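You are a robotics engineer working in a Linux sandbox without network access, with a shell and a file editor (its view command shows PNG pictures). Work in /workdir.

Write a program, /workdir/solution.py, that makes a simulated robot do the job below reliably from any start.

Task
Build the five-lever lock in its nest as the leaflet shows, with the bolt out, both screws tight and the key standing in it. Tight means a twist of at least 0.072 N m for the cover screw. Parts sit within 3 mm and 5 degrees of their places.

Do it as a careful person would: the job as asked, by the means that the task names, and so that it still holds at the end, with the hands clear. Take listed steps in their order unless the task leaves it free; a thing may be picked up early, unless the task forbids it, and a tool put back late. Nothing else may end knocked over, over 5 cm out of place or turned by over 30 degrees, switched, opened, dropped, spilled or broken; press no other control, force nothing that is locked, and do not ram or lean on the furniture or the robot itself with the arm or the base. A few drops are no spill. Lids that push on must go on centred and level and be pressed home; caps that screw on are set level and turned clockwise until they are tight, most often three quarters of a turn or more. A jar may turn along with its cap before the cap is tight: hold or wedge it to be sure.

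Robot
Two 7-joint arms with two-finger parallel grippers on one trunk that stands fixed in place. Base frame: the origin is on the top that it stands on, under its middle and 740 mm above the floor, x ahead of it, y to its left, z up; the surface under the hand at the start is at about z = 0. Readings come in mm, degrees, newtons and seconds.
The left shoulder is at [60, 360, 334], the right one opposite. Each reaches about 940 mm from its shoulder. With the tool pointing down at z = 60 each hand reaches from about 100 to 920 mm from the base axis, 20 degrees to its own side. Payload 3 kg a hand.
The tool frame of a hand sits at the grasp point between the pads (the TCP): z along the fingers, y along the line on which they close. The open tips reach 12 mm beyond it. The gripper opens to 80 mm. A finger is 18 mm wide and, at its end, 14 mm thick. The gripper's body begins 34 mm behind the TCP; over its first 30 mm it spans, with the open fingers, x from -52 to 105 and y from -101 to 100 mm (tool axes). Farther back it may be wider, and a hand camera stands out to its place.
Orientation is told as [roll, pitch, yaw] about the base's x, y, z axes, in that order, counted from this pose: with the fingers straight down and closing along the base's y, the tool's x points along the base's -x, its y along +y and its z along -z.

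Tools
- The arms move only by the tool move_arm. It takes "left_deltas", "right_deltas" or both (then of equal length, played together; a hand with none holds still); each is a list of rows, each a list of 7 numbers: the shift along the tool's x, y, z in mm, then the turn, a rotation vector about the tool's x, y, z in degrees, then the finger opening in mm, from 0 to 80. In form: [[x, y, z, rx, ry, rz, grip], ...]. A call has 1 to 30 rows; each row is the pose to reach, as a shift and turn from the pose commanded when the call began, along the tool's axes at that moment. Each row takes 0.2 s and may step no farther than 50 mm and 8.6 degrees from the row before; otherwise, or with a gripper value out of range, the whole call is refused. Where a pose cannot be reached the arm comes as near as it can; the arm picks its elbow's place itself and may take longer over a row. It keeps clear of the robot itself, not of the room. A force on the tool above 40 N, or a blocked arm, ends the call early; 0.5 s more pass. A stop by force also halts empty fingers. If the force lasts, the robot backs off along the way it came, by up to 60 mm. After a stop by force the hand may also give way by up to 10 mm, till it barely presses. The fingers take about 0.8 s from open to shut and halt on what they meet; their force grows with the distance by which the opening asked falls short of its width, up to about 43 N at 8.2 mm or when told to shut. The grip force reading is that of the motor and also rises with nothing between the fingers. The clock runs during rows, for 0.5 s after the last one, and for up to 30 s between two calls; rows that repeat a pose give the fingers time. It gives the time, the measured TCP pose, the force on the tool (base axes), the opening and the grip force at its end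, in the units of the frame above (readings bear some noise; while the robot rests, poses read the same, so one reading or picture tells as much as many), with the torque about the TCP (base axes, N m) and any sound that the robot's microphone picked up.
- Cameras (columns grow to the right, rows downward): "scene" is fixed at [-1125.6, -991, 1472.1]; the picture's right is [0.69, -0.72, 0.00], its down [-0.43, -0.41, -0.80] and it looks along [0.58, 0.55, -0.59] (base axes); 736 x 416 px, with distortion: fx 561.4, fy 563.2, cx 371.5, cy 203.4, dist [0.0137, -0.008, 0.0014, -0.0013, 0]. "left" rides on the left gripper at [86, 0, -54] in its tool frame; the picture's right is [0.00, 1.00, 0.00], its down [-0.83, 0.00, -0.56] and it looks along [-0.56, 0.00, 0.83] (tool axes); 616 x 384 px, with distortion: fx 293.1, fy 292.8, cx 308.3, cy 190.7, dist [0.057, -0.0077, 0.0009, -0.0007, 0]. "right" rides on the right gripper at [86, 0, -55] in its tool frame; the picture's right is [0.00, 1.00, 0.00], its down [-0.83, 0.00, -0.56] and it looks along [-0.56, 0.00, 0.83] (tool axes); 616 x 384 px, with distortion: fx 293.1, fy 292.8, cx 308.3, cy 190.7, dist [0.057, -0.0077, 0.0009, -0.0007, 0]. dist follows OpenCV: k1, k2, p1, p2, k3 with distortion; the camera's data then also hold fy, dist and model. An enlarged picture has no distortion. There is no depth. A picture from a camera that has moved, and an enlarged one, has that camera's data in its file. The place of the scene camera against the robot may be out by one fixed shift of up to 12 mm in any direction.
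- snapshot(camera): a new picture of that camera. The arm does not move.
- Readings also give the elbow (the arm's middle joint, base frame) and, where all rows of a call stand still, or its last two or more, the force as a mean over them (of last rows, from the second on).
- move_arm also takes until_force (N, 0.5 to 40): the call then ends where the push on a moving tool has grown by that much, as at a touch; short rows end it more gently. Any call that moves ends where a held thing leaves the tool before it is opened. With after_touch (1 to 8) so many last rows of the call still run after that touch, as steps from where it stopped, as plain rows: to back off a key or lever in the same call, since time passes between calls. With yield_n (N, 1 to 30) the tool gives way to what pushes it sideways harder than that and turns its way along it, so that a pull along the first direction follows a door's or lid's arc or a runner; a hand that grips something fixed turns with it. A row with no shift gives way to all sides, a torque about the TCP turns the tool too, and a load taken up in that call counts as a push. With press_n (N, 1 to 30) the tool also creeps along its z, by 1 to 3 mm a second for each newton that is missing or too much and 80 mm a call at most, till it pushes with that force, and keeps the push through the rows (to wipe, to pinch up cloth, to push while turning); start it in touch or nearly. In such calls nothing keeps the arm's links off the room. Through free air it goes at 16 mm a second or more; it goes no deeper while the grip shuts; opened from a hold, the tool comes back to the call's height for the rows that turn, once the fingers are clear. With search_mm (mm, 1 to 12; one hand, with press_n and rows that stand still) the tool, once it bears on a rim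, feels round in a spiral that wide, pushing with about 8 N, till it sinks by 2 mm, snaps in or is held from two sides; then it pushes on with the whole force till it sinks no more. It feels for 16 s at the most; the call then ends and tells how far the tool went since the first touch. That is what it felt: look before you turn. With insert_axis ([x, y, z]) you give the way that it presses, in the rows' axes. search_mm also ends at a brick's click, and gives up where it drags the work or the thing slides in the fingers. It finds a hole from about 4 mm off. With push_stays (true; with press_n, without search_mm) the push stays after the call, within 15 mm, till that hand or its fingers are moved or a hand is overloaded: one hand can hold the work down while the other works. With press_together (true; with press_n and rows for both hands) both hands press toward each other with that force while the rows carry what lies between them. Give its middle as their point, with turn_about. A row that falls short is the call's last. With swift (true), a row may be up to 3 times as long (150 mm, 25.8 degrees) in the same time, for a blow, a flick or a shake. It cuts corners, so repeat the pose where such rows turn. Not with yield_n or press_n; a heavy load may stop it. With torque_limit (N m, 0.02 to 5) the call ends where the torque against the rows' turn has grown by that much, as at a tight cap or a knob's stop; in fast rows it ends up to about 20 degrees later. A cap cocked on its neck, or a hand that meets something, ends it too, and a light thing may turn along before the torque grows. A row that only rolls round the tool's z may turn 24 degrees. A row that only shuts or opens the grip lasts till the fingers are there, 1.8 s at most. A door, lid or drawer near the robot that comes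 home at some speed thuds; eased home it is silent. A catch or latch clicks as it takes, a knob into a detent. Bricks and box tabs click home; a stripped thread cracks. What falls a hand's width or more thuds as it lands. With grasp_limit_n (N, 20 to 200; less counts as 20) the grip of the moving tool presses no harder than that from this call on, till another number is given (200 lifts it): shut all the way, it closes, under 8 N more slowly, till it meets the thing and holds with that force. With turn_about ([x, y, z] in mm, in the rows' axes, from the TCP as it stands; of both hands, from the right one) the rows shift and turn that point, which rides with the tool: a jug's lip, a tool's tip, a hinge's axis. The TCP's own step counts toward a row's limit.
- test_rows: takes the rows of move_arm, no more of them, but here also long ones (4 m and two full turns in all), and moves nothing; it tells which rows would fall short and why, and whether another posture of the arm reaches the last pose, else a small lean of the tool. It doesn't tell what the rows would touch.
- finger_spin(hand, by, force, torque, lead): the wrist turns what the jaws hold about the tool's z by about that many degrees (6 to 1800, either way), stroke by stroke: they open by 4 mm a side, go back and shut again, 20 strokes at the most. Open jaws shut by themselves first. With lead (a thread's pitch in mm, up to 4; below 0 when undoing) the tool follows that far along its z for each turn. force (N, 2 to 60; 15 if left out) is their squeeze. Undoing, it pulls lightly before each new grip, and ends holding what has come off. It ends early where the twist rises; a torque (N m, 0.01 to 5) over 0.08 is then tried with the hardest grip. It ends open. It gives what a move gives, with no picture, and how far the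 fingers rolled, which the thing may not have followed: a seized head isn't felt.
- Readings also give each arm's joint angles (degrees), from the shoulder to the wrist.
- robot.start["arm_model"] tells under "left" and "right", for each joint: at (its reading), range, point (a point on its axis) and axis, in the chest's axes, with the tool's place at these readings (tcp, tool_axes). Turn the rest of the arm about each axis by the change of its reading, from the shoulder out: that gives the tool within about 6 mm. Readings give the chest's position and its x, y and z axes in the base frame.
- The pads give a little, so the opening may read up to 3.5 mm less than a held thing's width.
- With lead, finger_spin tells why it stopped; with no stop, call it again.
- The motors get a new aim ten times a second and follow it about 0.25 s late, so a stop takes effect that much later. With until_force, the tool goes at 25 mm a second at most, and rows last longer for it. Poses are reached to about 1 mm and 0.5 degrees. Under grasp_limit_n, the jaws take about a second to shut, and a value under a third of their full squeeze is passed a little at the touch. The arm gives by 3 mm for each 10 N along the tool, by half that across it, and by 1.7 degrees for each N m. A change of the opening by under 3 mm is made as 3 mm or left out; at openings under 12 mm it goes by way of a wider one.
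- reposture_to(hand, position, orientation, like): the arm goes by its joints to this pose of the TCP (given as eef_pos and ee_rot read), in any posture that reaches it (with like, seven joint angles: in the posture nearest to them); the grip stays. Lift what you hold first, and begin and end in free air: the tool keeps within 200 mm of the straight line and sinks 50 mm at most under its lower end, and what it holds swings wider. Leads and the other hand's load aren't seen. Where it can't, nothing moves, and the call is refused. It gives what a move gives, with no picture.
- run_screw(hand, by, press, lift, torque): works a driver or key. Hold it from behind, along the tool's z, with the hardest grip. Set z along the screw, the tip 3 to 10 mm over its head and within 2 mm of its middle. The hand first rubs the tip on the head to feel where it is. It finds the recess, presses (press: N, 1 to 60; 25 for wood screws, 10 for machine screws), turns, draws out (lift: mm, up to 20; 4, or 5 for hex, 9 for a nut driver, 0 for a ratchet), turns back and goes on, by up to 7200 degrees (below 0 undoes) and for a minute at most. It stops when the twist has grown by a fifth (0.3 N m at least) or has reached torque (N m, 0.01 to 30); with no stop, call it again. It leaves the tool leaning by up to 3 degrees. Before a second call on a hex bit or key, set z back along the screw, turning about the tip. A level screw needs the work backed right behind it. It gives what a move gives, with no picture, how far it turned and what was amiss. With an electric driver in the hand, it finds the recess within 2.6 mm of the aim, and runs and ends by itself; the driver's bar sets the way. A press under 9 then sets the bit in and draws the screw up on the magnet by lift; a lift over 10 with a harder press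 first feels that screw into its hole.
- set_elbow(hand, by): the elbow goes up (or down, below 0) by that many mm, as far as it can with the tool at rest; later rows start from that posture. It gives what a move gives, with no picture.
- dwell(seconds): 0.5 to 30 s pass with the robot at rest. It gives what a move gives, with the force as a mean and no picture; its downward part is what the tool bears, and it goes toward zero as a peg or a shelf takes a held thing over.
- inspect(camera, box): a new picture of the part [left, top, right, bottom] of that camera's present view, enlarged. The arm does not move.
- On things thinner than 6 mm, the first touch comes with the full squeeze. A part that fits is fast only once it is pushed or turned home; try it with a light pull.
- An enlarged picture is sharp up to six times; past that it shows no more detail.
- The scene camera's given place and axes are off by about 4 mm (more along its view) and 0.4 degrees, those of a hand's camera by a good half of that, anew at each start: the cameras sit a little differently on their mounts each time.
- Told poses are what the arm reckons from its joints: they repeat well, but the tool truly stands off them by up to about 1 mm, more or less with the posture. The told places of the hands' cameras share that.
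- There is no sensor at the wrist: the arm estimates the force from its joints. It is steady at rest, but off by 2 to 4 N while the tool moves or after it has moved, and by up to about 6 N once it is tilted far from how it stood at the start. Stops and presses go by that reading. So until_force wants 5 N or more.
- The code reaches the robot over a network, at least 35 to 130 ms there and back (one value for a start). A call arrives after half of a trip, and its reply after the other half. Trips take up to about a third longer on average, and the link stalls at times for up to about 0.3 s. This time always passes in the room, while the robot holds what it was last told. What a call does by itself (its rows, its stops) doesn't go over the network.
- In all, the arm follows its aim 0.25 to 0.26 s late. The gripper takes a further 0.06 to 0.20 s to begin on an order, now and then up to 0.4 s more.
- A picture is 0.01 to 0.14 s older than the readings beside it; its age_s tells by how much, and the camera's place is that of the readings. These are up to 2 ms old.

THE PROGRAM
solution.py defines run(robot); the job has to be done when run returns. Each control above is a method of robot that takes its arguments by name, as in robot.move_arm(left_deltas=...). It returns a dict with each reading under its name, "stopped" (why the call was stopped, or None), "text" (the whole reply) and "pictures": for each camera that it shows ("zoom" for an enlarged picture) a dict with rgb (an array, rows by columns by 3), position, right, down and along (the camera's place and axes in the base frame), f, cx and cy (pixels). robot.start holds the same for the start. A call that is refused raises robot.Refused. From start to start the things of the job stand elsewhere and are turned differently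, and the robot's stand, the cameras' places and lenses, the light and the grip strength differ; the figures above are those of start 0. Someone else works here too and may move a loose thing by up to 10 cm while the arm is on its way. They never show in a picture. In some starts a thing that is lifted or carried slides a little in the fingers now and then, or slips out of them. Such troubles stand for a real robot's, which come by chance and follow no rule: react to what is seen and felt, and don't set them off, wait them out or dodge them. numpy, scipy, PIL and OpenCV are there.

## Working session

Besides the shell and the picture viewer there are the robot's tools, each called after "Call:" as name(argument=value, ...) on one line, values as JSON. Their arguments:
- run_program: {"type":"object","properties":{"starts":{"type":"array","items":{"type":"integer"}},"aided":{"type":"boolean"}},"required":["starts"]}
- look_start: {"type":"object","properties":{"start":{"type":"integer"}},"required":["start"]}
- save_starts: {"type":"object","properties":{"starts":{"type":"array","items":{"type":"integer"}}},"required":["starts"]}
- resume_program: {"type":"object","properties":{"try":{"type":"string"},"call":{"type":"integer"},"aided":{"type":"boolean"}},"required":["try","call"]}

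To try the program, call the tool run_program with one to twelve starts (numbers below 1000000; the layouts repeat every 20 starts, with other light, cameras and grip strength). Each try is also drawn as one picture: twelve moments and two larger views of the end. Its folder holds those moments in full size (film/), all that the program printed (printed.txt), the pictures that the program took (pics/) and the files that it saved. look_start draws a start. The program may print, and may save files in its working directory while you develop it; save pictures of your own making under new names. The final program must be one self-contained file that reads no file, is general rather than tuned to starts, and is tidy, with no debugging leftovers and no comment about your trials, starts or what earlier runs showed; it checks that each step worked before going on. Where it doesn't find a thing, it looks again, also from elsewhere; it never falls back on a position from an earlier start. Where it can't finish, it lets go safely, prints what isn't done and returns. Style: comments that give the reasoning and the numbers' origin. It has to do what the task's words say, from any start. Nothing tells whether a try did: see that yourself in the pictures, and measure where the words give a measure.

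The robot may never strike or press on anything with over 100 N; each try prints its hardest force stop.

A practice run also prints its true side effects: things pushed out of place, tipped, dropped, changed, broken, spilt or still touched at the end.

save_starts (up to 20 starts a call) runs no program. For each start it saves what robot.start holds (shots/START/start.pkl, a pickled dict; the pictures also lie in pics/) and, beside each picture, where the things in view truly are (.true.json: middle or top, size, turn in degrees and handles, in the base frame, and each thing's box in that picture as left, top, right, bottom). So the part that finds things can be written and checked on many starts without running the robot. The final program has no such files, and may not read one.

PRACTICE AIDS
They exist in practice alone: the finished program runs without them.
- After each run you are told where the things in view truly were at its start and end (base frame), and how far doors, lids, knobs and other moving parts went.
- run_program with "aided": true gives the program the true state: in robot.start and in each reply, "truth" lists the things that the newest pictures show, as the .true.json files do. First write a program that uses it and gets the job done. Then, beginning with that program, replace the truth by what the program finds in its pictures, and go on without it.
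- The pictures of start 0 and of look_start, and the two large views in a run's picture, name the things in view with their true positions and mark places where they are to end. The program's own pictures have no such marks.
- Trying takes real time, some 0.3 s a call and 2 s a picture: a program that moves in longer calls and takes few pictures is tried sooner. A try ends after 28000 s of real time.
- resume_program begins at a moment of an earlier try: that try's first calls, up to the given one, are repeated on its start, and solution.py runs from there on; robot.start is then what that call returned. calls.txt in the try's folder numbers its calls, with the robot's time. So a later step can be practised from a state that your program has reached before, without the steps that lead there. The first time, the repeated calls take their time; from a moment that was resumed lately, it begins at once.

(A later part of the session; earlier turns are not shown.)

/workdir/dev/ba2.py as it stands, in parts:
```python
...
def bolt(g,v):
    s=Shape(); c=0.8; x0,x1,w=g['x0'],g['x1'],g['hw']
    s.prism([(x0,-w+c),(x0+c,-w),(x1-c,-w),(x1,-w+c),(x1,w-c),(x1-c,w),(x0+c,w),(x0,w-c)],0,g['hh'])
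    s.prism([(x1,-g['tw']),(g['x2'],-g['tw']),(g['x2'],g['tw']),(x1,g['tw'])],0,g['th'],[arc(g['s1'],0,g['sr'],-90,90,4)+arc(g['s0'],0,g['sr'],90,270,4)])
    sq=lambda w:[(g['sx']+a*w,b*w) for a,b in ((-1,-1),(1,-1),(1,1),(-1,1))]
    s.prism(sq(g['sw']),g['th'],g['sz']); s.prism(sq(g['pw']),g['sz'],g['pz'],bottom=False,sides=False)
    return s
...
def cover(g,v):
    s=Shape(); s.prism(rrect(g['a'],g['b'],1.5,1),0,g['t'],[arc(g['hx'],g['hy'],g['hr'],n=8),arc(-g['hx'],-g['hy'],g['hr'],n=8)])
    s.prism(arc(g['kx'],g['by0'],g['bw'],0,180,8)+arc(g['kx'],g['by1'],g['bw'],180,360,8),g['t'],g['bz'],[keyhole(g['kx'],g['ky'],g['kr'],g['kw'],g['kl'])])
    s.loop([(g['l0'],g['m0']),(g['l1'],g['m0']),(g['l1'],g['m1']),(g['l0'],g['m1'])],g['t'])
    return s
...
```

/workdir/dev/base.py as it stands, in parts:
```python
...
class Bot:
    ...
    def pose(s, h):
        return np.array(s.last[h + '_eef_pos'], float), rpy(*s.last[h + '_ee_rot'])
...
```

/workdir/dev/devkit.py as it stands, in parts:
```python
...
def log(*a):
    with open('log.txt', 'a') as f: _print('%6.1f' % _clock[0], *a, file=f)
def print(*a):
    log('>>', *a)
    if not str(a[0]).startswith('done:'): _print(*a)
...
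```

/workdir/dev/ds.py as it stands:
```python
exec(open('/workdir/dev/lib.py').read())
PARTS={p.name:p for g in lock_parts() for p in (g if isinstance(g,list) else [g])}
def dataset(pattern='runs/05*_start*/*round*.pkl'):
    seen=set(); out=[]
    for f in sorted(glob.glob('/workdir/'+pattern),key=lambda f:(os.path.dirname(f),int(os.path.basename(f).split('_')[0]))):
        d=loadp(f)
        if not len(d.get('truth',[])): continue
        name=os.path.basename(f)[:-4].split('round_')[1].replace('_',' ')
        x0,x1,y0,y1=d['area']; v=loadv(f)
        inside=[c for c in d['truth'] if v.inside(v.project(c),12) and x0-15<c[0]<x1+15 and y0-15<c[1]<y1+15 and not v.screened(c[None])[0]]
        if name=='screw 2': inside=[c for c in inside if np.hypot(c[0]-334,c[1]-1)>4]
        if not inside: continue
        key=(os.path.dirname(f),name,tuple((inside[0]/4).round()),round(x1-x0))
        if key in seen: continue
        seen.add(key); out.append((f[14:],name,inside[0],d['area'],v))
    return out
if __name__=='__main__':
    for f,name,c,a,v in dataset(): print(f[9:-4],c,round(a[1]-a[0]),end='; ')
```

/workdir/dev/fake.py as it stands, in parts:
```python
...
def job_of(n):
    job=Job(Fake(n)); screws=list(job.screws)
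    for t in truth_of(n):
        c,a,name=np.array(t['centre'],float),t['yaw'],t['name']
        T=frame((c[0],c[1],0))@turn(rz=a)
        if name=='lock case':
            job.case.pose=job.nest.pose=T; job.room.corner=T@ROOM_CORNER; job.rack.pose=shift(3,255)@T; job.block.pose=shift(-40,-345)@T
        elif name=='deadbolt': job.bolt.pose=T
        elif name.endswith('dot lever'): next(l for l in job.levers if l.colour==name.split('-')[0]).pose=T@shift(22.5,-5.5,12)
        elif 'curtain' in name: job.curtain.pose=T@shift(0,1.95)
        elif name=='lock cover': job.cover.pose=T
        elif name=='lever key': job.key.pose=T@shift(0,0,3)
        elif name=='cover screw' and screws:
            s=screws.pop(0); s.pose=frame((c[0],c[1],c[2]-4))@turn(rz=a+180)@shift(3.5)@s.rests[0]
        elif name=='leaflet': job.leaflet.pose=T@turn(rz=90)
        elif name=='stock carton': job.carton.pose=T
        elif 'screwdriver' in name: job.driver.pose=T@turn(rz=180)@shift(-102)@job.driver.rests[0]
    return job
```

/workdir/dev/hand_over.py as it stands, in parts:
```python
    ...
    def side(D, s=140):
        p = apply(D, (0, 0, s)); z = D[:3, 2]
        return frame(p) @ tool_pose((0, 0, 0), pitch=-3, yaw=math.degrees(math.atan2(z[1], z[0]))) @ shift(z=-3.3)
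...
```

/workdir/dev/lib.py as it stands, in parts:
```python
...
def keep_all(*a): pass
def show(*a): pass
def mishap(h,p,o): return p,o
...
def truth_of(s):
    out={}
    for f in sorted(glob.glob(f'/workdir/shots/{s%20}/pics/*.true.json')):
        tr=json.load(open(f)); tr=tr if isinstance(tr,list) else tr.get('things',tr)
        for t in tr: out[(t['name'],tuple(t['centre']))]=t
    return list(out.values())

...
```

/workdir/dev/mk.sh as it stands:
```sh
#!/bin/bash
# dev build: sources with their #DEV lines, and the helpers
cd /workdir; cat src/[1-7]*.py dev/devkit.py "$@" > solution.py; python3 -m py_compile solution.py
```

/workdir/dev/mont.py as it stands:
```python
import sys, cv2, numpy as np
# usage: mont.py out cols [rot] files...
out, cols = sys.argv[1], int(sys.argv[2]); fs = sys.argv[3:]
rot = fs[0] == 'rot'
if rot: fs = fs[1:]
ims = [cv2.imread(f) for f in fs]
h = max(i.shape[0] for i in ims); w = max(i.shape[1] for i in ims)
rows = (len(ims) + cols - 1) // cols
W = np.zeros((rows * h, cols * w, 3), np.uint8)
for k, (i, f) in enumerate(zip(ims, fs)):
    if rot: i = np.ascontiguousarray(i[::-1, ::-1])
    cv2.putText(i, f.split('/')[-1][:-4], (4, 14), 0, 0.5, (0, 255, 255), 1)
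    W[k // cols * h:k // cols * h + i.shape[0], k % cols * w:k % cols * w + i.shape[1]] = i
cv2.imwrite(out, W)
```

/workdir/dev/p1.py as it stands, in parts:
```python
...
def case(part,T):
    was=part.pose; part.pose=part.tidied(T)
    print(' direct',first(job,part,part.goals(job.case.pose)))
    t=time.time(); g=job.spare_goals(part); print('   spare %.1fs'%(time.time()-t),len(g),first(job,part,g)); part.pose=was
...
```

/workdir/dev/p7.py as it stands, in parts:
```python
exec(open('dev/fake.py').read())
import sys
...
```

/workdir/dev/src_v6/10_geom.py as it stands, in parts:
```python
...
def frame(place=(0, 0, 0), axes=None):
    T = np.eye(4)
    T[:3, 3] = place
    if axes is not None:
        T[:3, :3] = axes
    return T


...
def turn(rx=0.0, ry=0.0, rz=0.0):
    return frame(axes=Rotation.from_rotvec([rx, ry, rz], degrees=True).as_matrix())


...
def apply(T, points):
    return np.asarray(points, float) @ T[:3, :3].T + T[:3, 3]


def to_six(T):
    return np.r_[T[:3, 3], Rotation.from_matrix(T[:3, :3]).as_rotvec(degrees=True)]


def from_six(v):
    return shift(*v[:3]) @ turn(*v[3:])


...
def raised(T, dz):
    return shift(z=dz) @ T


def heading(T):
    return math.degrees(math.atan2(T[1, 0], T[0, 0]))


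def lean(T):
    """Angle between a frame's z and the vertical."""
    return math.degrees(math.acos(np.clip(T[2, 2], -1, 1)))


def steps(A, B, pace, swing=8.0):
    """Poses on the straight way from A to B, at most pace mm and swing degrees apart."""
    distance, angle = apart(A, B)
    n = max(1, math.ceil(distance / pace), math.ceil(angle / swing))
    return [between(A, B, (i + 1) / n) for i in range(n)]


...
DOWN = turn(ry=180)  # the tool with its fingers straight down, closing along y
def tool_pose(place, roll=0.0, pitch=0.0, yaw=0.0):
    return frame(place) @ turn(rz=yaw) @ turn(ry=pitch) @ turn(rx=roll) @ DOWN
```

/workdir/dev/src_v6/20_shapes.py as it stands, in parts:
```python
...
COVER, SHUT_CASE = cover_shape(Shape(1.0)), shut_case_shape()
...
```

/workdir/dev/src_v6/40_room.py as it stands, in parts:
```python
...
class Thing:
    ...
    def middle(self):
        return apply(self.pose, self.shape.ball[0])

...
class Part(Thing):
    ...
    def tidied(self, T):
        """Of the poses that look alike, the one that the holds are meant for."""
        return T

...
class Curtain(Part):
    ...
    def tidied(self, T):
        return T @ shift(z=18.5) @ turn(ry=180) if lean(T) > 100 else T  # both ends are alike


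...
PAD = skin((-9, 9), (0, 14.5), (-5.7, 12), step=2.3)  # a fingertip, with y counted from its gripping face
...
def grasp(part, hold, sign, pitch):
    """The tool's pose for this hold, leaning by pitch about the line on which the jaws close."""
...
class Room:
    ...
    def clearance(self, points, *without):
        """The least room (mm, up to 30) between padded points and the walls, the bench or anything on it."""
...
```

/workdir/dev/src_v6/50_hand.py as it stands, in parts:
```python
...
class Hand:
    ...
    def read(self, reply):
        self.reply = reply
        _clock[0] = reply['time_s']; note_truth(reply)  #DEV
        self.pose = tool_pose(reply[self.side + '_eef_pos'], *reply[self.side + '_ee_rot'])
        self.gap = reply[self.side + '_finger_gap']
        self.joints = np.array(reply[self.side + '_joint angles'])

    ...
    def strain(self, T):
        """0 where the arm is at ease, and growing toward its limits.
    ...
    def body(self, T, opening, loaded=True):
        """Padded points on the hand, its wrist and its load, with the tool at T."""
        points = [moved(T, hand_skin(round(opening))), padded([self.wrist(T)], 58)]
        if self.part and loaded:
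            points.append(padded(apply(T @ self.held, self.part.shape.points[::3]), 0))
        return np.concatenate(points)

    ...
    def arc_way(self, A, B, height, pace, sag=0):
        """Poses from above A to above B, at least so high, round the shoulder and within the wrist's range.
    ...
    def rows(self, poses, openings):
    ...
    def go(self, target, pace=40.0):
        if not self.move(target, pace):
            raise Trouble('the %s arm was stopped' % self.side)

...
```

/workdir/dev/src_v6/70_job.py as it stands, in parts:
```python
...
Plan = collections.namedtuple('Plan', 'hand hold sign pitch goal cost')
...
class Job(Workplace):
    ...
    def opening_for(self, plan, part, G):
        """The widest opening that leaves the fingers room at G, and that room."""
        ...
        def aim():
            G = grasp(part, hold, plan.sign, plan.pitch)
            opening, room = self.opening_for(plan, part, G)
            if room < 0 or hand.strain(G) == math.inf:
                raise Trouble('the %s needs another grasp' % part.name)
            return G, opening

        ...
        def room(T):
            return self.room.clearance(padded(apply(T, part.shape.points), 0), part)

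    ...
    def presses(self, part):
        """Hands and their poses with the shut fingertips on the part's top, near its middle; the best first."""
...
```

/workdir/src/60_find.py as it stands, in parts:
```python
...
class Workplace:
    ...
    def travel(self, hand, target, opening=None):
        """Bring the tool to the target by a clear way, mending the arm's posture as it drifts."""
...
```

```bash
cd /workdir; python3 - <<'E'
import re
s=open('dev/fake.py').read()
s=s.replace("    for t in truth_of(n):\n","    extra=[dict(name='lock case',centre=(303,{15:48,17:-52}[n],0),yaw=-90)] if n in (15,17) else []\n    for t in truth_of(n)+extra:\n")
open('dev/fake.py','w').write(s)
E
grep -h "survey" runs/050_start135/log.txt runs/051_start137/log.txt | cut -c1-110 | grep -E "nest|block|rack"; grep -h -E "screw_[12] q" runs/050_start136/log.txt runs/051_start138/log.txt | head -5 | cut -c1-120;  grep -h -E "screw_[12] q" runs/051_start138/log.txt | head -3 | cut -c1-120
cat > dev/p8.py <<'E'
exec(open('dev/fake.py').read())
job=job_of(17); s=job.screws[0]
s.pose=s.tidied(from_six([182.4,-365,4.5,-101.2,18.8,127.2]))
job.cover.pose=None; job.bolt.pose=None; job.case.shape=SHUT_CASE
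print('axis',s.pose[:3,2], 'block',to_six(job.block.pose),'key',to_six(job.key.pose))
for i,hold in enumerate(s.holds[:7]):
  if abs((s.pose[:3,:3]@hold.axis)[2])>0.55: continue
  for sign in (1,-1):
    for hand in job.hands:
      out=[]
      for pitch in s.pitches:
        G=grasp(s,hold,sign,pitch); st=hand.strain(G); r=job.opening_for(Plan(hand,hold,sign,pitch,None,None),s,G)[1]
        out.append('%d:%.0f/%.0f'%(pitch,min(st,99),r))
      print(i,sign,hand.side[0],'yaw',round(heading(G@DOWN)),' '.join(out))
p=job.presses(s); print(len(p),[(h.side,round(heading(T@DOWN)),round(lean(T@DOWN))) for h,T in p[:8]])
E
export OPENBLAS_NUM_THREADS=1; python3 dev/p8.py
```

```text
  11.9   survey nest [302.36  96.93   0.01  -0.02   0.02 -90.24] merit 1.35 q 0.66
  11.9   survey rack [308.11 351.08  -0.12  -0.21  -0.29 -90.14] merit 1.38 q 0.80
  11.9   survey key block [ 264.3  -246.4    -0.04   -0.09   -0.03   89.8 ] merit 1.28 q 0.74
  10.1   survey nest [303.31 -53.01  -0.01   0.1    0.01 -89.38] merit 1.33 q 0.62
  10.1   survey rack [307.07 202.09  -0.11  -0.19  -0.18 -89.95] merit 1.32 q 0.79
  10.1   survey key block [ 263.31 -396.89   -0.      0.04   -0.05   89.22] merit 1.10 q 0.61
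  11.1    004_screw_1 q 0.70 [ 222.01 -282.04    4.33   36.65   70.69  -46.08] score 0.27
  11.1    005_screw_2 q 0.72 [ 336.4  -375.13    4.36   86.8    37.02 -109.07] score 0.37
  10.1    004_screw_1 q 0.74 [ 184.39   34.77    4.51   81.56   42.33 -102.6 ] score 0.34
  10.1    005_screw_2 q 0.74 [ 234.35 -408.85    4.47   46.76   66.54  -58.8 ] score 0.50
1321.0    192_screw_1 q 0.60 [198.23  42.01  14.5    1.63  37.86  -3.77] score 0.40
  10.1    004_screw_1 q 0.74 [ 184.39   34.77    4.51   81.56   42.33 -102.6 ] score 0.34
  10.1    005_screw_2 q 0.74 [ 234.35 -408.85    4.47   46.76   66.54  -58.8 ] score 0.50
1321.0    192_screw_1 q 0.60 [198.23  42.01  14.5    1.63  37.86  -3.77] score 0.40Traceback (most recent call last):
  File "/workdir/dev/p8.py", line 2, in <module>
    job=job_of(17); s=job.screws[0]
  File "<string>", line 6, in job_of
  File "/workdir/src/70_job.py", line 11, in __init__
    super().__init__(robot)
    ~~~~~~~~~~~~~~~~^^^^^^^
  File "/workdir/src/60_find.py", line 12, in __init__
    self.hands = self.left, self.right = Hand(robot, 'left'), Hand(robot, 'right')
                                         ~~~~^^^^^^^^^^^^^^^
  File "/workdir/src/50_hand.py", line 58, in __init__
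    self.read(robot.start)
    ~~~~~~~~~^^^^^^^^^^^^^
  File "/workdir/src/50_hand.py", line 71, in read
    _clock[0] = reply['time_s']; note_truth(reply)  #DEV
                                 ^^^^^^^^^^
NameError: name 'note_truth' is not defined
```

```bash
cd /workdir; sed -i 's/^def show(\*a): pass/def show(*a): pass\ndef note_truth(*a): pass\ndef keep_round(*a): pass/' dev/lib.py; sed -i 's/{15:48,17:-52}/{15:98,17:-52}/' dev/fake.py; export OPENBLAS_NUM_THREADS=1; python3 dev/p8.py
```

```text
axis [-0.91  0.35  0.22] block [ 263. -397.    0.    0.    0.  -90.] key [ 266. -423.    3.    0.    0.  -90.]
0 1 l yaw 159 50:0/-77 45:0/-69 40:0/-68 -30:99/-12 -25:3/-7 15:0/-58 0:0/-8
0 1 r yaw 159 50:99/-94 45:99/-87 40:99/-79 -30:99/-12 -25:99/-7 15:99/-113 0:99/-78
0 -1 l yaw -21 50:99/-13 45:99/-12 40:99/-10 -30:0/-68 -25:0/-68 15:2/-37 0:0/-59
0 -1 r yaw -21 50:1/-13 45:2/-12 40:3/-10 -30:99/-78 -25:99/-89 15:99/-37 0:99/-78
4 1 l yaw 137 50:0/-71 45:0/-71 40:0/-64 -30:99/-12 -25:99/-7 15:0/-40 0:0/-9
4 1 r yaw 137 50:99/-85 45:99/-98 40:99/-109 -30:99/-12 -25:99/-7 15:99/-108 0:99/-78
4 -1 l yaw -43 50:99/-10 45:99/-7 40:99/-4 -30:0/-51 -25:0/-46 15:3/-21 0:0/-22
4 -1 r yaw -43 50:1/-10 45:3/-7 40:4/-4 -30:99/-115 -25:99/-112 15:99/-35 0:99/-78
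5 1 l yaw -179 50:1/-74 45:0/-77 40:0/-66 -30:2/-8 -25:1/-4 15:0/-62 0:0/-7
5 1 r yaw -179 50:99/-93 45:99/-77 40:99/-66 -30:99/-8 -25:99/-4 15:99/-111 0:99/-78
5 -1 l yaw 1 50:4/-13 45:3/-12 40:3/-9 -30:0/-63 -25:0/-64 15:1/-34 0:0/-59
5 -1 r yaw 1 50:0/-13 45:2/-12 40:3/-9 -30:99/-70 -25:99/-85 15:99/-34 0:99/-78
6 1 l yaw 69 50:3/-21 45:3/-24 40:3/-28 -30:99/-55 -25:99/-55 15:3/-43 0:4/-49
6 1 r yaw 69 50:3/-21 45:99/-24 40:99/-28 -30:99/-64 -25:99/-72 15:99/-50 0:99/-73
6 -1 l yaw -111 50:99/-55 45:99/-55 40:99/-55 -30:0/-35 -25:0/-38 15:3/-55 0:0/-49
6 -1 r yaw -111 50:99/-55 45:99/-55 40:99/-55 -30:99/-35 -25:99/-38 15:99/-81 0:99/-73
0 []
```

```bash
cd /workdir; cat > dev/p8.py <<'E'
exec(open('dev/fake.py').read())
job=job_of(17); s=job.screws[0]
s.pose=s.tidied(from_six([182.4,-365,4.5,-101.2,18.8,127.2]))
job.cover.pose=None; job.bolt.pose=None; job.case.shape=SHUT_CASE
def worst(hand,G,o):
    P=hand.body(G,o); return min((Room([t]).clearance(P+(0,0,0,0)) if t.pose is not None and t is not s else 99,t.name) for t in job.room.things)
for skew in (0,-22,22,-35,35):
  hold=dataclasses.replace(s.holds[0],skew=skew)
  for sign in (1,-1):
    for hand in job.hands:
      out=[]
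      for pitch in range(-35,61,5):
        G=grasp(s,hold,sign,pitch); st=hand.strain(G); r=job.opening_for(Plan(hand,hold,sign,pitch,None,None),s,G)[1]
        if st<8 and r>-5: out.append('%d:%.0f/%.0f(%s)'%(pitch,min(st,99),r,worst(hand,raised(G,1.2),14)[1][:5]))
      print(skew,sign,hand.side[0],'yaw',round(heading(G@DOWN)),' '.join(out))
print(job.right.arm.limits.tolist(), job.right.arm.points.round().tolist(), job.right.arm.at)
E
export OPENBLAS_NUM_THREADS=1; python3 dev/p8.py; grep -h "test left\|test right" runs/050_start13[36]/log.txt runs/051_start138/log.txt | cut -c1-260 | awk 'NR%4==1' | head -12
```

```text
0 1 l yaw 159 -20:3/-4(key) -15:2/-4(key) -10:1/-3(key) -5:1/-4(key)
0 1 r yaw 159 
0 -1 l yaw -21 
0 -1 r yaw -21 
-22 1 l yaw 137 -15:3/-2(key) -10:2/-2(key)
-22 1 r yaw 137 
-22 -1 l yaw -43 
-22 -1 r yaw -43 40:4/-4(key b)
22 1 l yaw -179 -25:1/-4(key b) -20:1/2(arm) -15:1/2(arm) -10:1/2(arm) -5:0/-1(arm)
22 1 r yaw -179 
22 -1 l yaw 1 35:2/-5(key b)
22 -1 r yaw 1 
-35 1 l yaw 124 
-35 1 r yaw 124 
-35 -1 l yaw -56 
-35 -1 r yaw -56 
35 1 l yaw -166 -25:0/-3(key b) -20:0/2(arm) -15:0/2(arm) -10:0/-0(arm) -5:0/-4(arm)
35 1 r yaw -166 
35 -1 l yaw 14 
35 -1 r yaw 14 
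[[-164.0, 164.0], [-99.0, 99.0], [-164.0, 164.0], [6.0, 174.0], [-164.0, 164.0], [-33.0, 179.0], [-209.0, 119.0]] [[60.0, -360.0, 334.0], [60.0, -360.0, 334.0], [-8.0, -355.0, 642.0], [72.0, -360.0, 660.0], [445.0, -384.0, 541.0], [445.0, -384.0, 541.0], [533.0, -389.0, 434.0]] [ -4.04 -12.51   0.46 132.39   0.1   60.1   -3.71]
  80.3    test left left hand would fall short: row 10, 11, 12, 13, 14, 15, 16, 17, 18, 19, 20, 21, 22, 23, 24, 25, 26, 27, 28, 29, 30 (row 10: the arm would meet the robot's body; short by 45.0 mm and 25.0 degrees; another posture of the arm reaches
  80.3    test left left hand would fall short: row 7, 8, 9, 10, 11, 12, 13, 14 (row 7: the arm would meet the other arm; short by 46.0 mm and 13.0 degrees; another posture of the arm reaches the last pose)
 538.7    test right right hand would fall short: row 2, 3, 4, 5, 6 (row 2: the arm is stretched; short by 2.0 mm and 3.0 degrees; another posture of the arm reaches the last pose)
1259.5    test right right hand would fall short: row 2, 3, 4, 5, 6, 7, 8, 9, 10, 11 (row 2: the arm is stretched; short by 8.0 mm and 11.0 degrees; another posture of the arm reaches the last pose)
1731.9    test right right hand would fall short: row 2, 3, 4, 5, 6, 7, 8, 9, 10, 11 (row 2: the arm is stretched; short by 9.0 mm and 11.0 degrees; another posture of the arm reaches the last pose)
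1857.3    test right right hand would fall short: row 1, 2, 3, 4, 5, 6, 7, 8 (row 1: the arm would meet the other arm; short by 118.0 mm and 0.0 degrees; another posture of the arm reaches the last pose)
 134.1    test left left hand would fall short: row 1, 2, 3, 4, 5, 6, 7, 8, 9, 10, 11 (row 1: the arm would meet the other arm; short by 6.0 mm and 0.0 degrees; another posture of the arm reaches the last pose)
2195.5    test right right hand would fall short: row 2, 3, 4, 5 (row 2: the arm would meet the other arm; short by 29.0 mm and 23.0 degrees; another posture of the arm reaches the last pose)
2195.5    test right right hand would fall short: row 2, 3, 4, 5, 6, 7 (row 2: the arm would meet the other arm; short by 15.0 mm and 22.0 degrees; another posture of the arm reaches the last pose)
2250.0    test right right hand would fall short: row 2, 3, 4, 5, 6, 7, 8, 9, 10, 11, 12, 13, 14, 15, 16 (row 2: the arm would meet the other arm; short by 2.0 mm and 3.0 degrees; another posture of the arm reaches the last pose)
2250.0    test right right hand would fall short: row 2, 3, 4, 5, 6, 7, 8, 9, 10, 11, 12, 13, 14, 15, 16, 17, 18 (row 2: the arm would meet the other arm; short by 3.0 mm and 6.0 degrees; another posture of the arm reaches the last pose)
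2250.0    test right right hand would fall short: row 3, 4, 5, 6, 7, 8, 9, 10, 11, 12, 13, 14, 15, 16, 17 (row 3: the arm would meet the other arm; short by 16.0 mm and 23.0 degrees; another posture of the arm reaches the last pose)
```

```bash
cd /workdir; cat > dev/x3.py <<'E'
def run(robot):
    job=Job(robot); L,R=job.hands
    for h in job.hands: h.go(raised(h.aim,450-h.aim[2,3]))
    L.go(tool_pose((380,280,450)))
    job.room.things=[t for t in job.room.things if t.pose is not None]
    targets=[tool_pose((190,-365,40),pitch=-15,yaw=-179),tool_pose((190,-365,40),pitch=-20,yaw=-150),tool_pose((241,-356,40),yaw=-90),tool_pose((241,-356,40),yaw=-150),tool_pose((241,-356,40),yaw=-30),tool_pose((234,-408,40),yaw=-90),tool_pose((234,-408,40),yaw=-160), tool_pose((222,-282,40),yaw=-90)]
    parks=[tool_pose((340,-830,430),yaw=-55),tool_pose((60,-900,430),yaw=-90),tool_pose((-200,-830,430),yaw=-120),tool_pose((560,-560,650),yaw=-20),tool_pose((600,-400,750),pitch=-40)]
    for park in parks:
        job.travel(R,park,80); log('PARK',park[:3,3],R.joints.round(),R.reply['right_elbow'])
        for T in targets:
            poses=L.arc_way(L.aim,T,250,90); poses+=steps(poses[-1],T,30)
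            text=robot.test_rows(**L.rows(poses,[20]*len(poses)))['text']
            log('  ',T[:3,3],round(heading(T@DOWN)),len(poses),text[text.find('short: row')+7:][:8] if 'short' in text else '', text[text.find('('):][:130] if 'short' in text else 'OK')
E
dev/mk.sh dev/x3.py
```

```text
(no output)
```

Call:
run_program(starts=[17])

```text
start 17: the program ran to its end; ended at 40 s after 57 calls; force stops 0; side effects: none; picture: runs/053_start17/film.png
truly, at the start (base frame, mm): deadbolt middle [98.0, -94.0, 9.0], turned 158.0 degrees; red-dot lever middle [310.0, 148.0, 13.0], turned 2.0 degrees; green-dot lever middle [310.0, 318.0, 13.0], turned -3.0 degrees; white-dot lever middle [310.0, 91.0, 13.0], turned 1.0 degrees; blue-dot lever middle [310.0, 263.0, 13.0], turned -1.0 degrees; black-dot lever middle [310.0, 204.0, 13.0], turned 3.0 degrees; keyhole curtain middle [404.0, -70.0, 9.0], turned -91.0 degrees; lock cover middle [339.0, -337.0, 7.0], turned -78.0 degrees; lever key middle [266.0, -423.0, 41.0], turned -90.0 degrees; leaflet middle [594.0, 120.0, 133.0], turned -98.0 degrees; stock carton middle [650.0, -490.0, 45.0], turned -95.0 degrees; yellow screwdriver middle [461.0, -238.0, 15.0], turned -97.0 degrees
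truly, at the end (base frame, mm): deadbolt middle [98.0, -94.0, 9.0], turned 158.0 degrees; red-dot lever middle [310.0, 148.0, 13.0], turned 2.0 degrees; green-dot lever middle [310.0, 318.0, 13.0], turned -3.0 degrees; white-dot lever middle [310.0, 91.0, 13.0], turned 1.0 degrees; blue-dot lever middle [310.0, 263.0, 13.0], turned -1.0 degrees; black-dot lever middle [310.0, 204.0, 13.0], turned 3.0 degrees; keyhole curtain middle [404.0, -70.0, 9.0], turned -91.0 degrees; lock cover middle [339.0, -337.0, 7.0], turned -78.0 degrees; lever key middle [266.0, -423.0, 41.0], turned -90.0 degrees
truly, parts that move: white box inner wall turns from 90 (shut) to 0 (open) degrees: -0 at the start, -0 to -0 on the way, -0 at the end; white box wall top turns from 90 (shut) to 0 (open) degrees: -0 at the start, -0 to -0 on the way, -0 at the end
```

```bash
cd /workdir; cat runs/053_start17/log.txt | sed 's/  */ /g; s/the arm would meet//; s/another posture of the arm reaches the last pose/AP/' | cut -c1-150
```

```text
 12.7 PARK [ 340. -830. 430.] [-30. -4. -28. 108. -2. 75. -3.] [86.1, -420.9, 653.9]
 12.7 [ 190. -365. 40.] -179 19 row 13, (row 13:  the other arm; short by 27.0 mm and 0.0 degrees; no clear posture reaches the last pose from here; i
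 12.7 [ 190. -365. 40.] -150 19 row 12, (row 12:  the other arm; short by 31.0 mm and 5.0 degrees; no clear posture reaches the last pose from here)
 12.7 [ 241. -356. 40.] -90 19 row 12, (row 12:  the other arm; short by 32.0 mm and 3.0 degrees; no clear posture reaches the last pose from here; it
 12.7 [ 241. -356. 40.] -150 19 row 12, (row 12:  the other arm; short by 20.0 mm and 3.0 degrees; AP)
 12.7 [ 241. -356. 40.] -30 19 row 12, (row 12:  the other arm; short by 45.0 mm and 1.0 degrees; no clear posture reaches the last pose from here; it
 12.7 [ 234. -408. 40.] -90 20 row 13, (row 13:  the other arm; short by 31.0 mm and 3.0 degrees; no clear posture reaches the last pose from here)
 12.7 [ 234. -408. 40.] -160 20 row 13, (row 13:  the other arm; short by 31.0 mm and 5.0 degrees; no clear posture reaches the last pose from here; i
 12.7 [ 222. -282. 40.] -90 18 row 11, (row 11:  the other arm; short by 65.0 mm and 7.0 degrees; no clear posture reaches the last pose from here; it
 18.1 PARK [ 60. -900. 430.] [-45. -6. -43. 109. -4. 75. 3.] [40.2, -420.0, 654.1]
 18.1 [ 190. -365. 40.] -179 19 row 12, (row 12:  the other arm; short by 37.0 mm and 7.0 degrees; no clear posture reaches the last pose from here; i
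 18.1 [ 190. -365. 40.] -150 19 row 12, (row 12:  the other arm; short by 44.0 mm and 7.0 degrees; no clear posture reaches the last pose from here)
 18.1 [ 241. -356. 40.] -90 19 row 12, (row 12:  the other arm; short by 74.0 mm and 7.0 degrees; no clear posture reaches the last pose from here; it
 18.1 [ 241. -356. 40.] -150 19 row 12, (row 12:  the other arm; short by 10.0 mm and 2.0 degrees; no clear posture reaches the last pose from here; i
 18.1 [ 241. -356. 40.] -30 19 row 12, (row 12:  the other arm; short by 60.0 mm and 2.0 degrees; no clear posture reaches the last pose from here; it
 18.1 [ 234. -408. 40.] -90 20 row 13, (row 13:  the other arm; short by 51.0 mm and 5.0 degrees; no clear posture reaches the last pose from here)
 18.1 [ 234. -408. 40.] -160 20 row 13, (row 13:  the other arm; short by 51.0 mm and 9.0 degrees; no clear posture reaches the last pose from here; i
 18.1 [ 222. -282. 40.] -90 18 row 11, (row 11:  the other arm; short by 72.0 mm and 8.0 degrees; no clear posture reaches the last pose from here; it
 20.5 limber right 0.3 [-45. -6. -43. 109. -4. 75. 3.] [-87. -4. -3. 109. -0. 75. -0.] 
 25.3 PARK [-200. -830. 430.] [-98. -5. -21. 109. -2. 75. 2.] [24.9, -405.9, 655.1]
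 25.3 [ 190. -365. 40.] -179 19 row 12, (row 12:  the other arm; short by 63.0 mm and 12.0 degrees; no clear posture reaches the last pose from here; 
 25.3 [ 190. -365. 40.] -150 19 row 12, (row 12:  the other arm; short by 57.0 mm and 9.0 degrees; no clear posture reaches the last pose from here)
 25.3 [ 241. -356. 40.] -90 19 row 12, (row 12:  the other arm; short by 75.0 mm and 7.0 degrees; no clear posture reaches the last pose from here; it
 25.3 [ 241. -356. 40.] -150 19 row 12, (row 12:  the other arm; short by 27.0 mm and 4.0 degrees; AP)
 25.3 [ 241. -356. 40.] -30 19 row 12, (row 12:  the other arm; short by 34.0 mm and 1.0 degrees; no clear posture reaches the last pose from here; it
 25.3 [ 234. -408. 40.] -90 20 row 12, (row 12:  the other arm; short by 30.0 mm and 3.0 degrees; no clear posture reaches the last pose from here)
 25.3 [ 234. -408. 40.] -160 20 row 13, (row 13:  the other arm; short by 41.0 mm and 7.0 degrees; no clear posture reaches the last pose from here; i
 25.3 [ 222. -282. 40.] -90 18 row 11, (row 11:  the other arm; short by 6.0 mm and 1.0 degrees; no clear posture reaches the last pose from here; it 
 35.1 PARK [ 560. -560. 650.] [-39. 8. 20. 60. -3. 112. 0.] [174.1, -415.2, 635.1]
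 35.1 [ 190. -365. 40.] -179 19 row 12, (row 12:  the other arm; short by 37.0 mm and 7.0 degrees; no clear posture reaches the last pose from here; i
 35.1 [ 190. -365. 40.] -150 19 row 12, (row 12:  the other arm; short by 44.0 mm and 7.0 degrees; no clear posture reaches the last pose from here)
 35.1 [ 241. -356. 40.] -90 19 row 12, (row 12:  the other arm; short by 73.0 mm and 7.0 degrees; no clear posture reaches the last pose from here; it
 35.1 [ 241. -356. 40.] -150 19 row 12, (row 12:  the other arm; short by 10.0 mm and 2.0 degrees; no clear posture reaches the last pose from here; i
 35.1 [ 241. -356. 40.] -30 19 row 12, (row 12:  the other arm; short by 60.0 mm and 2.0 degrees; no clear posture reaches the last pose from here; it
 35.1 [ 234. -408. 40.] -90 20 row 13, (row 13:  the other arm; short by 60.0 mm and 6.0 degrees; no clear posture reaches the last pose from here)
 35.1 [ 234. -408. 40.] -160 20 row 13, (row 13:  the other arm; short by 41.0 mm and 7.0 degrees; no clear posture reaches the last pose from here; i
 35.1 [ 222. -282. 40.] -90 18 row 11, (row 11:  the other arm; short by 72.0 mm and 8.0 degrees; no clear posture reaches the last pose from here; it
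 39.4 PARK [ 600. -400. 750.] [-36. -16. 24. 87. 15. 69. -12.] [66.0, -323.0, 659.1]
 39.4 [ 190. -365. 40.] -179 19 row 12, (row 12:  the other arm; short by 4.0 mm and 1.0 degrees; no clear posture reaches the last pose from here; it
 39.4 [ 190. -365. 40.] -150 19 row 12, (row 12:  the other arm; short by 35.0 mm and 6.0 degrees; no clear posture reaches the last pose from here)
 39.4 [ 241. -356. 40.] -90 19 row 12, (row 12:  the other arm; short by 45.0 mm and 4.0 degrees; no clear posture reaches the last pose from here; it
 39.4 [ 241. -356. 40.] -150 19 row 12, (row 12:  the other arm; short by 10.0 mm and 2.0 degrees; AP)
 39.4 [ 241. -356. 40.] -30 19 row 12, (row 12:  the other arm; short by 50.0 mm and 1.0 degrees; no clear posture reaches the last pose from here; it
 39.4 [ 234. -408. 40.] -90 20 row 13, (row 13:  the other arm; short by 40.0 mm and 4.0 degrees; no clear posture reaches the last pose from here)
 39.4 [ 234. -408. 40.] -160 20 row 13, (row 13:  the other arm; short by 40.0 mm and 6.0 degrees; no clear posture reaches the last pose from here; i
 39.4 [ 222. -282. 40.] -90 18 row 11, (row 11:  the other arm; short by 67.0 mm and 7.0 degrees; no clear posture reaches the last pose from here; it
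```

```bash
cd /workdir; cat > dev/p8.py <<'E'
exec(open('dev/fake.py').read())
job=job_of(17); s=job.screws[0]
s.pose=s.tidied(from_six([182.4,-365,4.5,-101.2,18.8,127.2]))
job.cover.pose=None; job.bolt.pose=None; job.case.shape=SHUT_CASE
def worst(hand,G,o):
    P=hand.body(G,o); return min((Room([t]).clearance(P) if t.pose is not None and t is not s else 99,t.name) for t in job.room.things)
points = apply(s.pose, s.shape.points)
top = points[np.argmax(points[:, 2] - 0.3 * np.hypot(*(points - s.middle())[:, :2].T))]
hand=job.right
for roll in (0,-12,12):
  for yaw in range(-60,91,10):
    out=[]
    for pitch in range(15,66,5):
        tool = tool_pose((0, 0, 0), pitch=pitch, roll=roll)
        pad = apply(tool, np.r_[PAD,PAD*(1,-1,1)])
        tool = frame(-pad[pad[:, 2] < pad[:, 2].min() + 0.1].mean(0)) @ tool
        T = frame(top) @ turn(rz=yaw) @ tool
        r=job.room.clearance(hand.body(T,0),s); st=hand.strain(T)
        if r>-2 and st<9: out.append('%d:%.0f/%.0f(%s)'%(pitch,st,r,worst(hand,T,0)[1][:5]))
    if out: print(roll,yaw,*out)
E
export OPENBLAS_NUM_THREADS=1; python3 dev/p8.py; grep -h -o "no clear posture[^)]*)" runs/05*/log.txt runs/053_start17/printed.txt | sort | uniq -c | sort -rn | head -5
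```

```text
0 50 45:3/-1(key)
-12 40 50:2/-2(key) 55:0/-2(key b)
-12 50 55:1/-0(key b)
     10 no clear posture reaches the last pose from here)
```

```bash
cd /workdir; export OPENBLAS_NUM_THREADS=1; python3 dev/ds.py | sed 's/round_//g; s/start//g; s/  */ /g; s/\. / /g; s/\.\]/]/g; s/\[ /[/g' | cut -c1-5200
```

```text
137/010_bolt [375 -21 17] 90; 137/016_bolt [388 1 13] 90; 137/034_bolt [404 -2 9] 90; 137/044_bolt [340 -126 42] 90; 137/055_red_lever [300 -138 7] 90; 137/069_green_lever [296 -52 17] 90; 137/073_green_lever [295 -71 16] 90; 137/077_green_lever [292 -66 16] 90; 137/081_green_lever [292 -46 16] 90; 137/085_green_lever [295 -54 16] 90; 137/091_green_lever [289 -45 16] 90; 137/095_green_lever [289 -79 15] 90; 137/107_white_lever [268 40 7] 90; 137/118_blue_lever [331 12 32] 90; 137/130_black_lever [392 -77 16] 90; 137/135_black_lever [392 -77 16] 250; 137/142_black_lever [392 -77 16] 280; 137/183_black_lever [392 -77 16] 32; 137/191_curtain [406 -71 9] 90; 137/199_curtain [391 -95 9] 90; 137/206_curtain [391 -95 9] 32; 137/217_cover [347 -140 27] 90; 137/222_cover [347 -140 27] 250; 137/230_cover [243 -41 28] 90; 137/235_cover [243 -41 28] 250; 137/244_cover [243 -41 28] 280; 137/296_cover [243 -41 28] 32; 137/303_screw_1 [395 -160 3] 90; 137/316_screw_1 [203 -90 3] 90; 137/325_screw_1 [325 -93 22] 90; 137/328_screw_1 [325 -93 22] 280; 137/374_screw_1 [325 -93 22] 32; 137/377_screw_2 [186 -366 3] 90; 137/453_screw_2 [186 -366 3] 250; 137/472_key [266 -423 41] 90; 137/480_key [266 -423 41] 280; 137/525_key [266 -423 41] 32; 137/539_key [298 -193 3] 90; 137/548_key [342 -43 35] 90; 137/551_key [382 -43 8] 90; 137/554_key [392 -39 7] 90; 137/557_key [400 -24 6] 90; 137/560_key [400 -18 3] 90; 137/563_key [425 -62 3] 90; 137/569_key [441 -40 3] 90; 138/010_bolt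 [210 82 9] 90; 138/015_bolt [210 82 9] 250; 138/028_bolt [435 40 9] 250; 138/042_red_lever [341 -5 34] 90; 138/053_green_lever [277 16 34] 90; 138/064_white_lever [317 182 13] 90; 138/069_white_lever [225 115 5] 90; 138/085_blue_lever [344 155 4] 90; 138/090_blue_lever [381 148 3] 90; 138/098_blue_lever [382 148 1] 90; 138/101_blue_lever [424 146 1] 90; 138/112_black_lever [356 135 8] 90; 138/117_black_lever [381 115 6] 90; 138/125_black_lever [384 108 5] 90; 138/128_black_lever [393 93 4] 90; 138/132_black_lever [399 91 1] 90; 138/135_black_lever [424 134 1] 90; 138/148_curtain [274 -27 17] 90; 138/160_curtain [419 102 9] 32; 138/165_curtain [332 53 33] 90; 138/168_curtain [332 53 33] 32; 138/180_cover [279 -37 29] 90; 138/185_cover [220 43 15] 90; 138/196_screw_1 [148 101 3] 250; 138/213_cover [301 47 39] 90; 138/226_cover [302 46 40] 90; 138/324_screw_1 [358 139 4] 90; 138/332_screw_1 [259 161 4] 90; 138/336_screw_1 [256 172 8] 90; 138/345_screw_1 [257 -117 4] 90; 138/360_screw_2 [422 44 3] 90; 138/368_screw_2 [315 91 42] 90; 138/369_screw_2 [315 91 42] 250; 138/372_screw_2 [315 91 42] 280; 138/392_screw_2 [315 91 42] 32; 138/410_screw_2 [316 89 40] 90; 138/411_screw_2 [316 89 40] 250; 138/459_screw_2 [318 90 40] 90; 138/460_screw_2 [318 90 40] 250; 138/461_screw_2 [318 90 40] 280; 138/485_screw_2 [318 90 40] 32; 138/504_screw_2 [317 94 38] 90; 138/505_screw_2 [317 94 38] 250; 138/508_screw_2 [317 94 38] 280; 138/523_screw_2 [318 94 39] 90; 138/524_screw_2 [318 94 39] 250; 138/527_screw_2 [318 94 39] 280; 138/543_screw_2 [277 82 41] 90; 138/555_screw_2 [299 53 36] 90; 138/566_screw_2 [299 53 36] 280; 138/659_screw_2 [299 53 36] 32; 138/664_key [210 45 3] 90; 138/667_key [210 45 3] 280; 138/710_key [210 45 3] 32; 
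```

```bash
cd /workdir; python3 dev/mont.py /tmp/m.png 3 runs/051_start138/368_round*.jpg runs/051_start137/325_round*.jpg runs/051_start138/555_round*.jpg runs/051_start137/130_round*.jpg runs/051_start137/230_round*.jpg runs/051_start137/548_round*.jpg; python3 -c "
import cv2;im=cv2.imread('/tmp/m.png');print(im.shape)"
```

```text
(770, 1848, 3)
```

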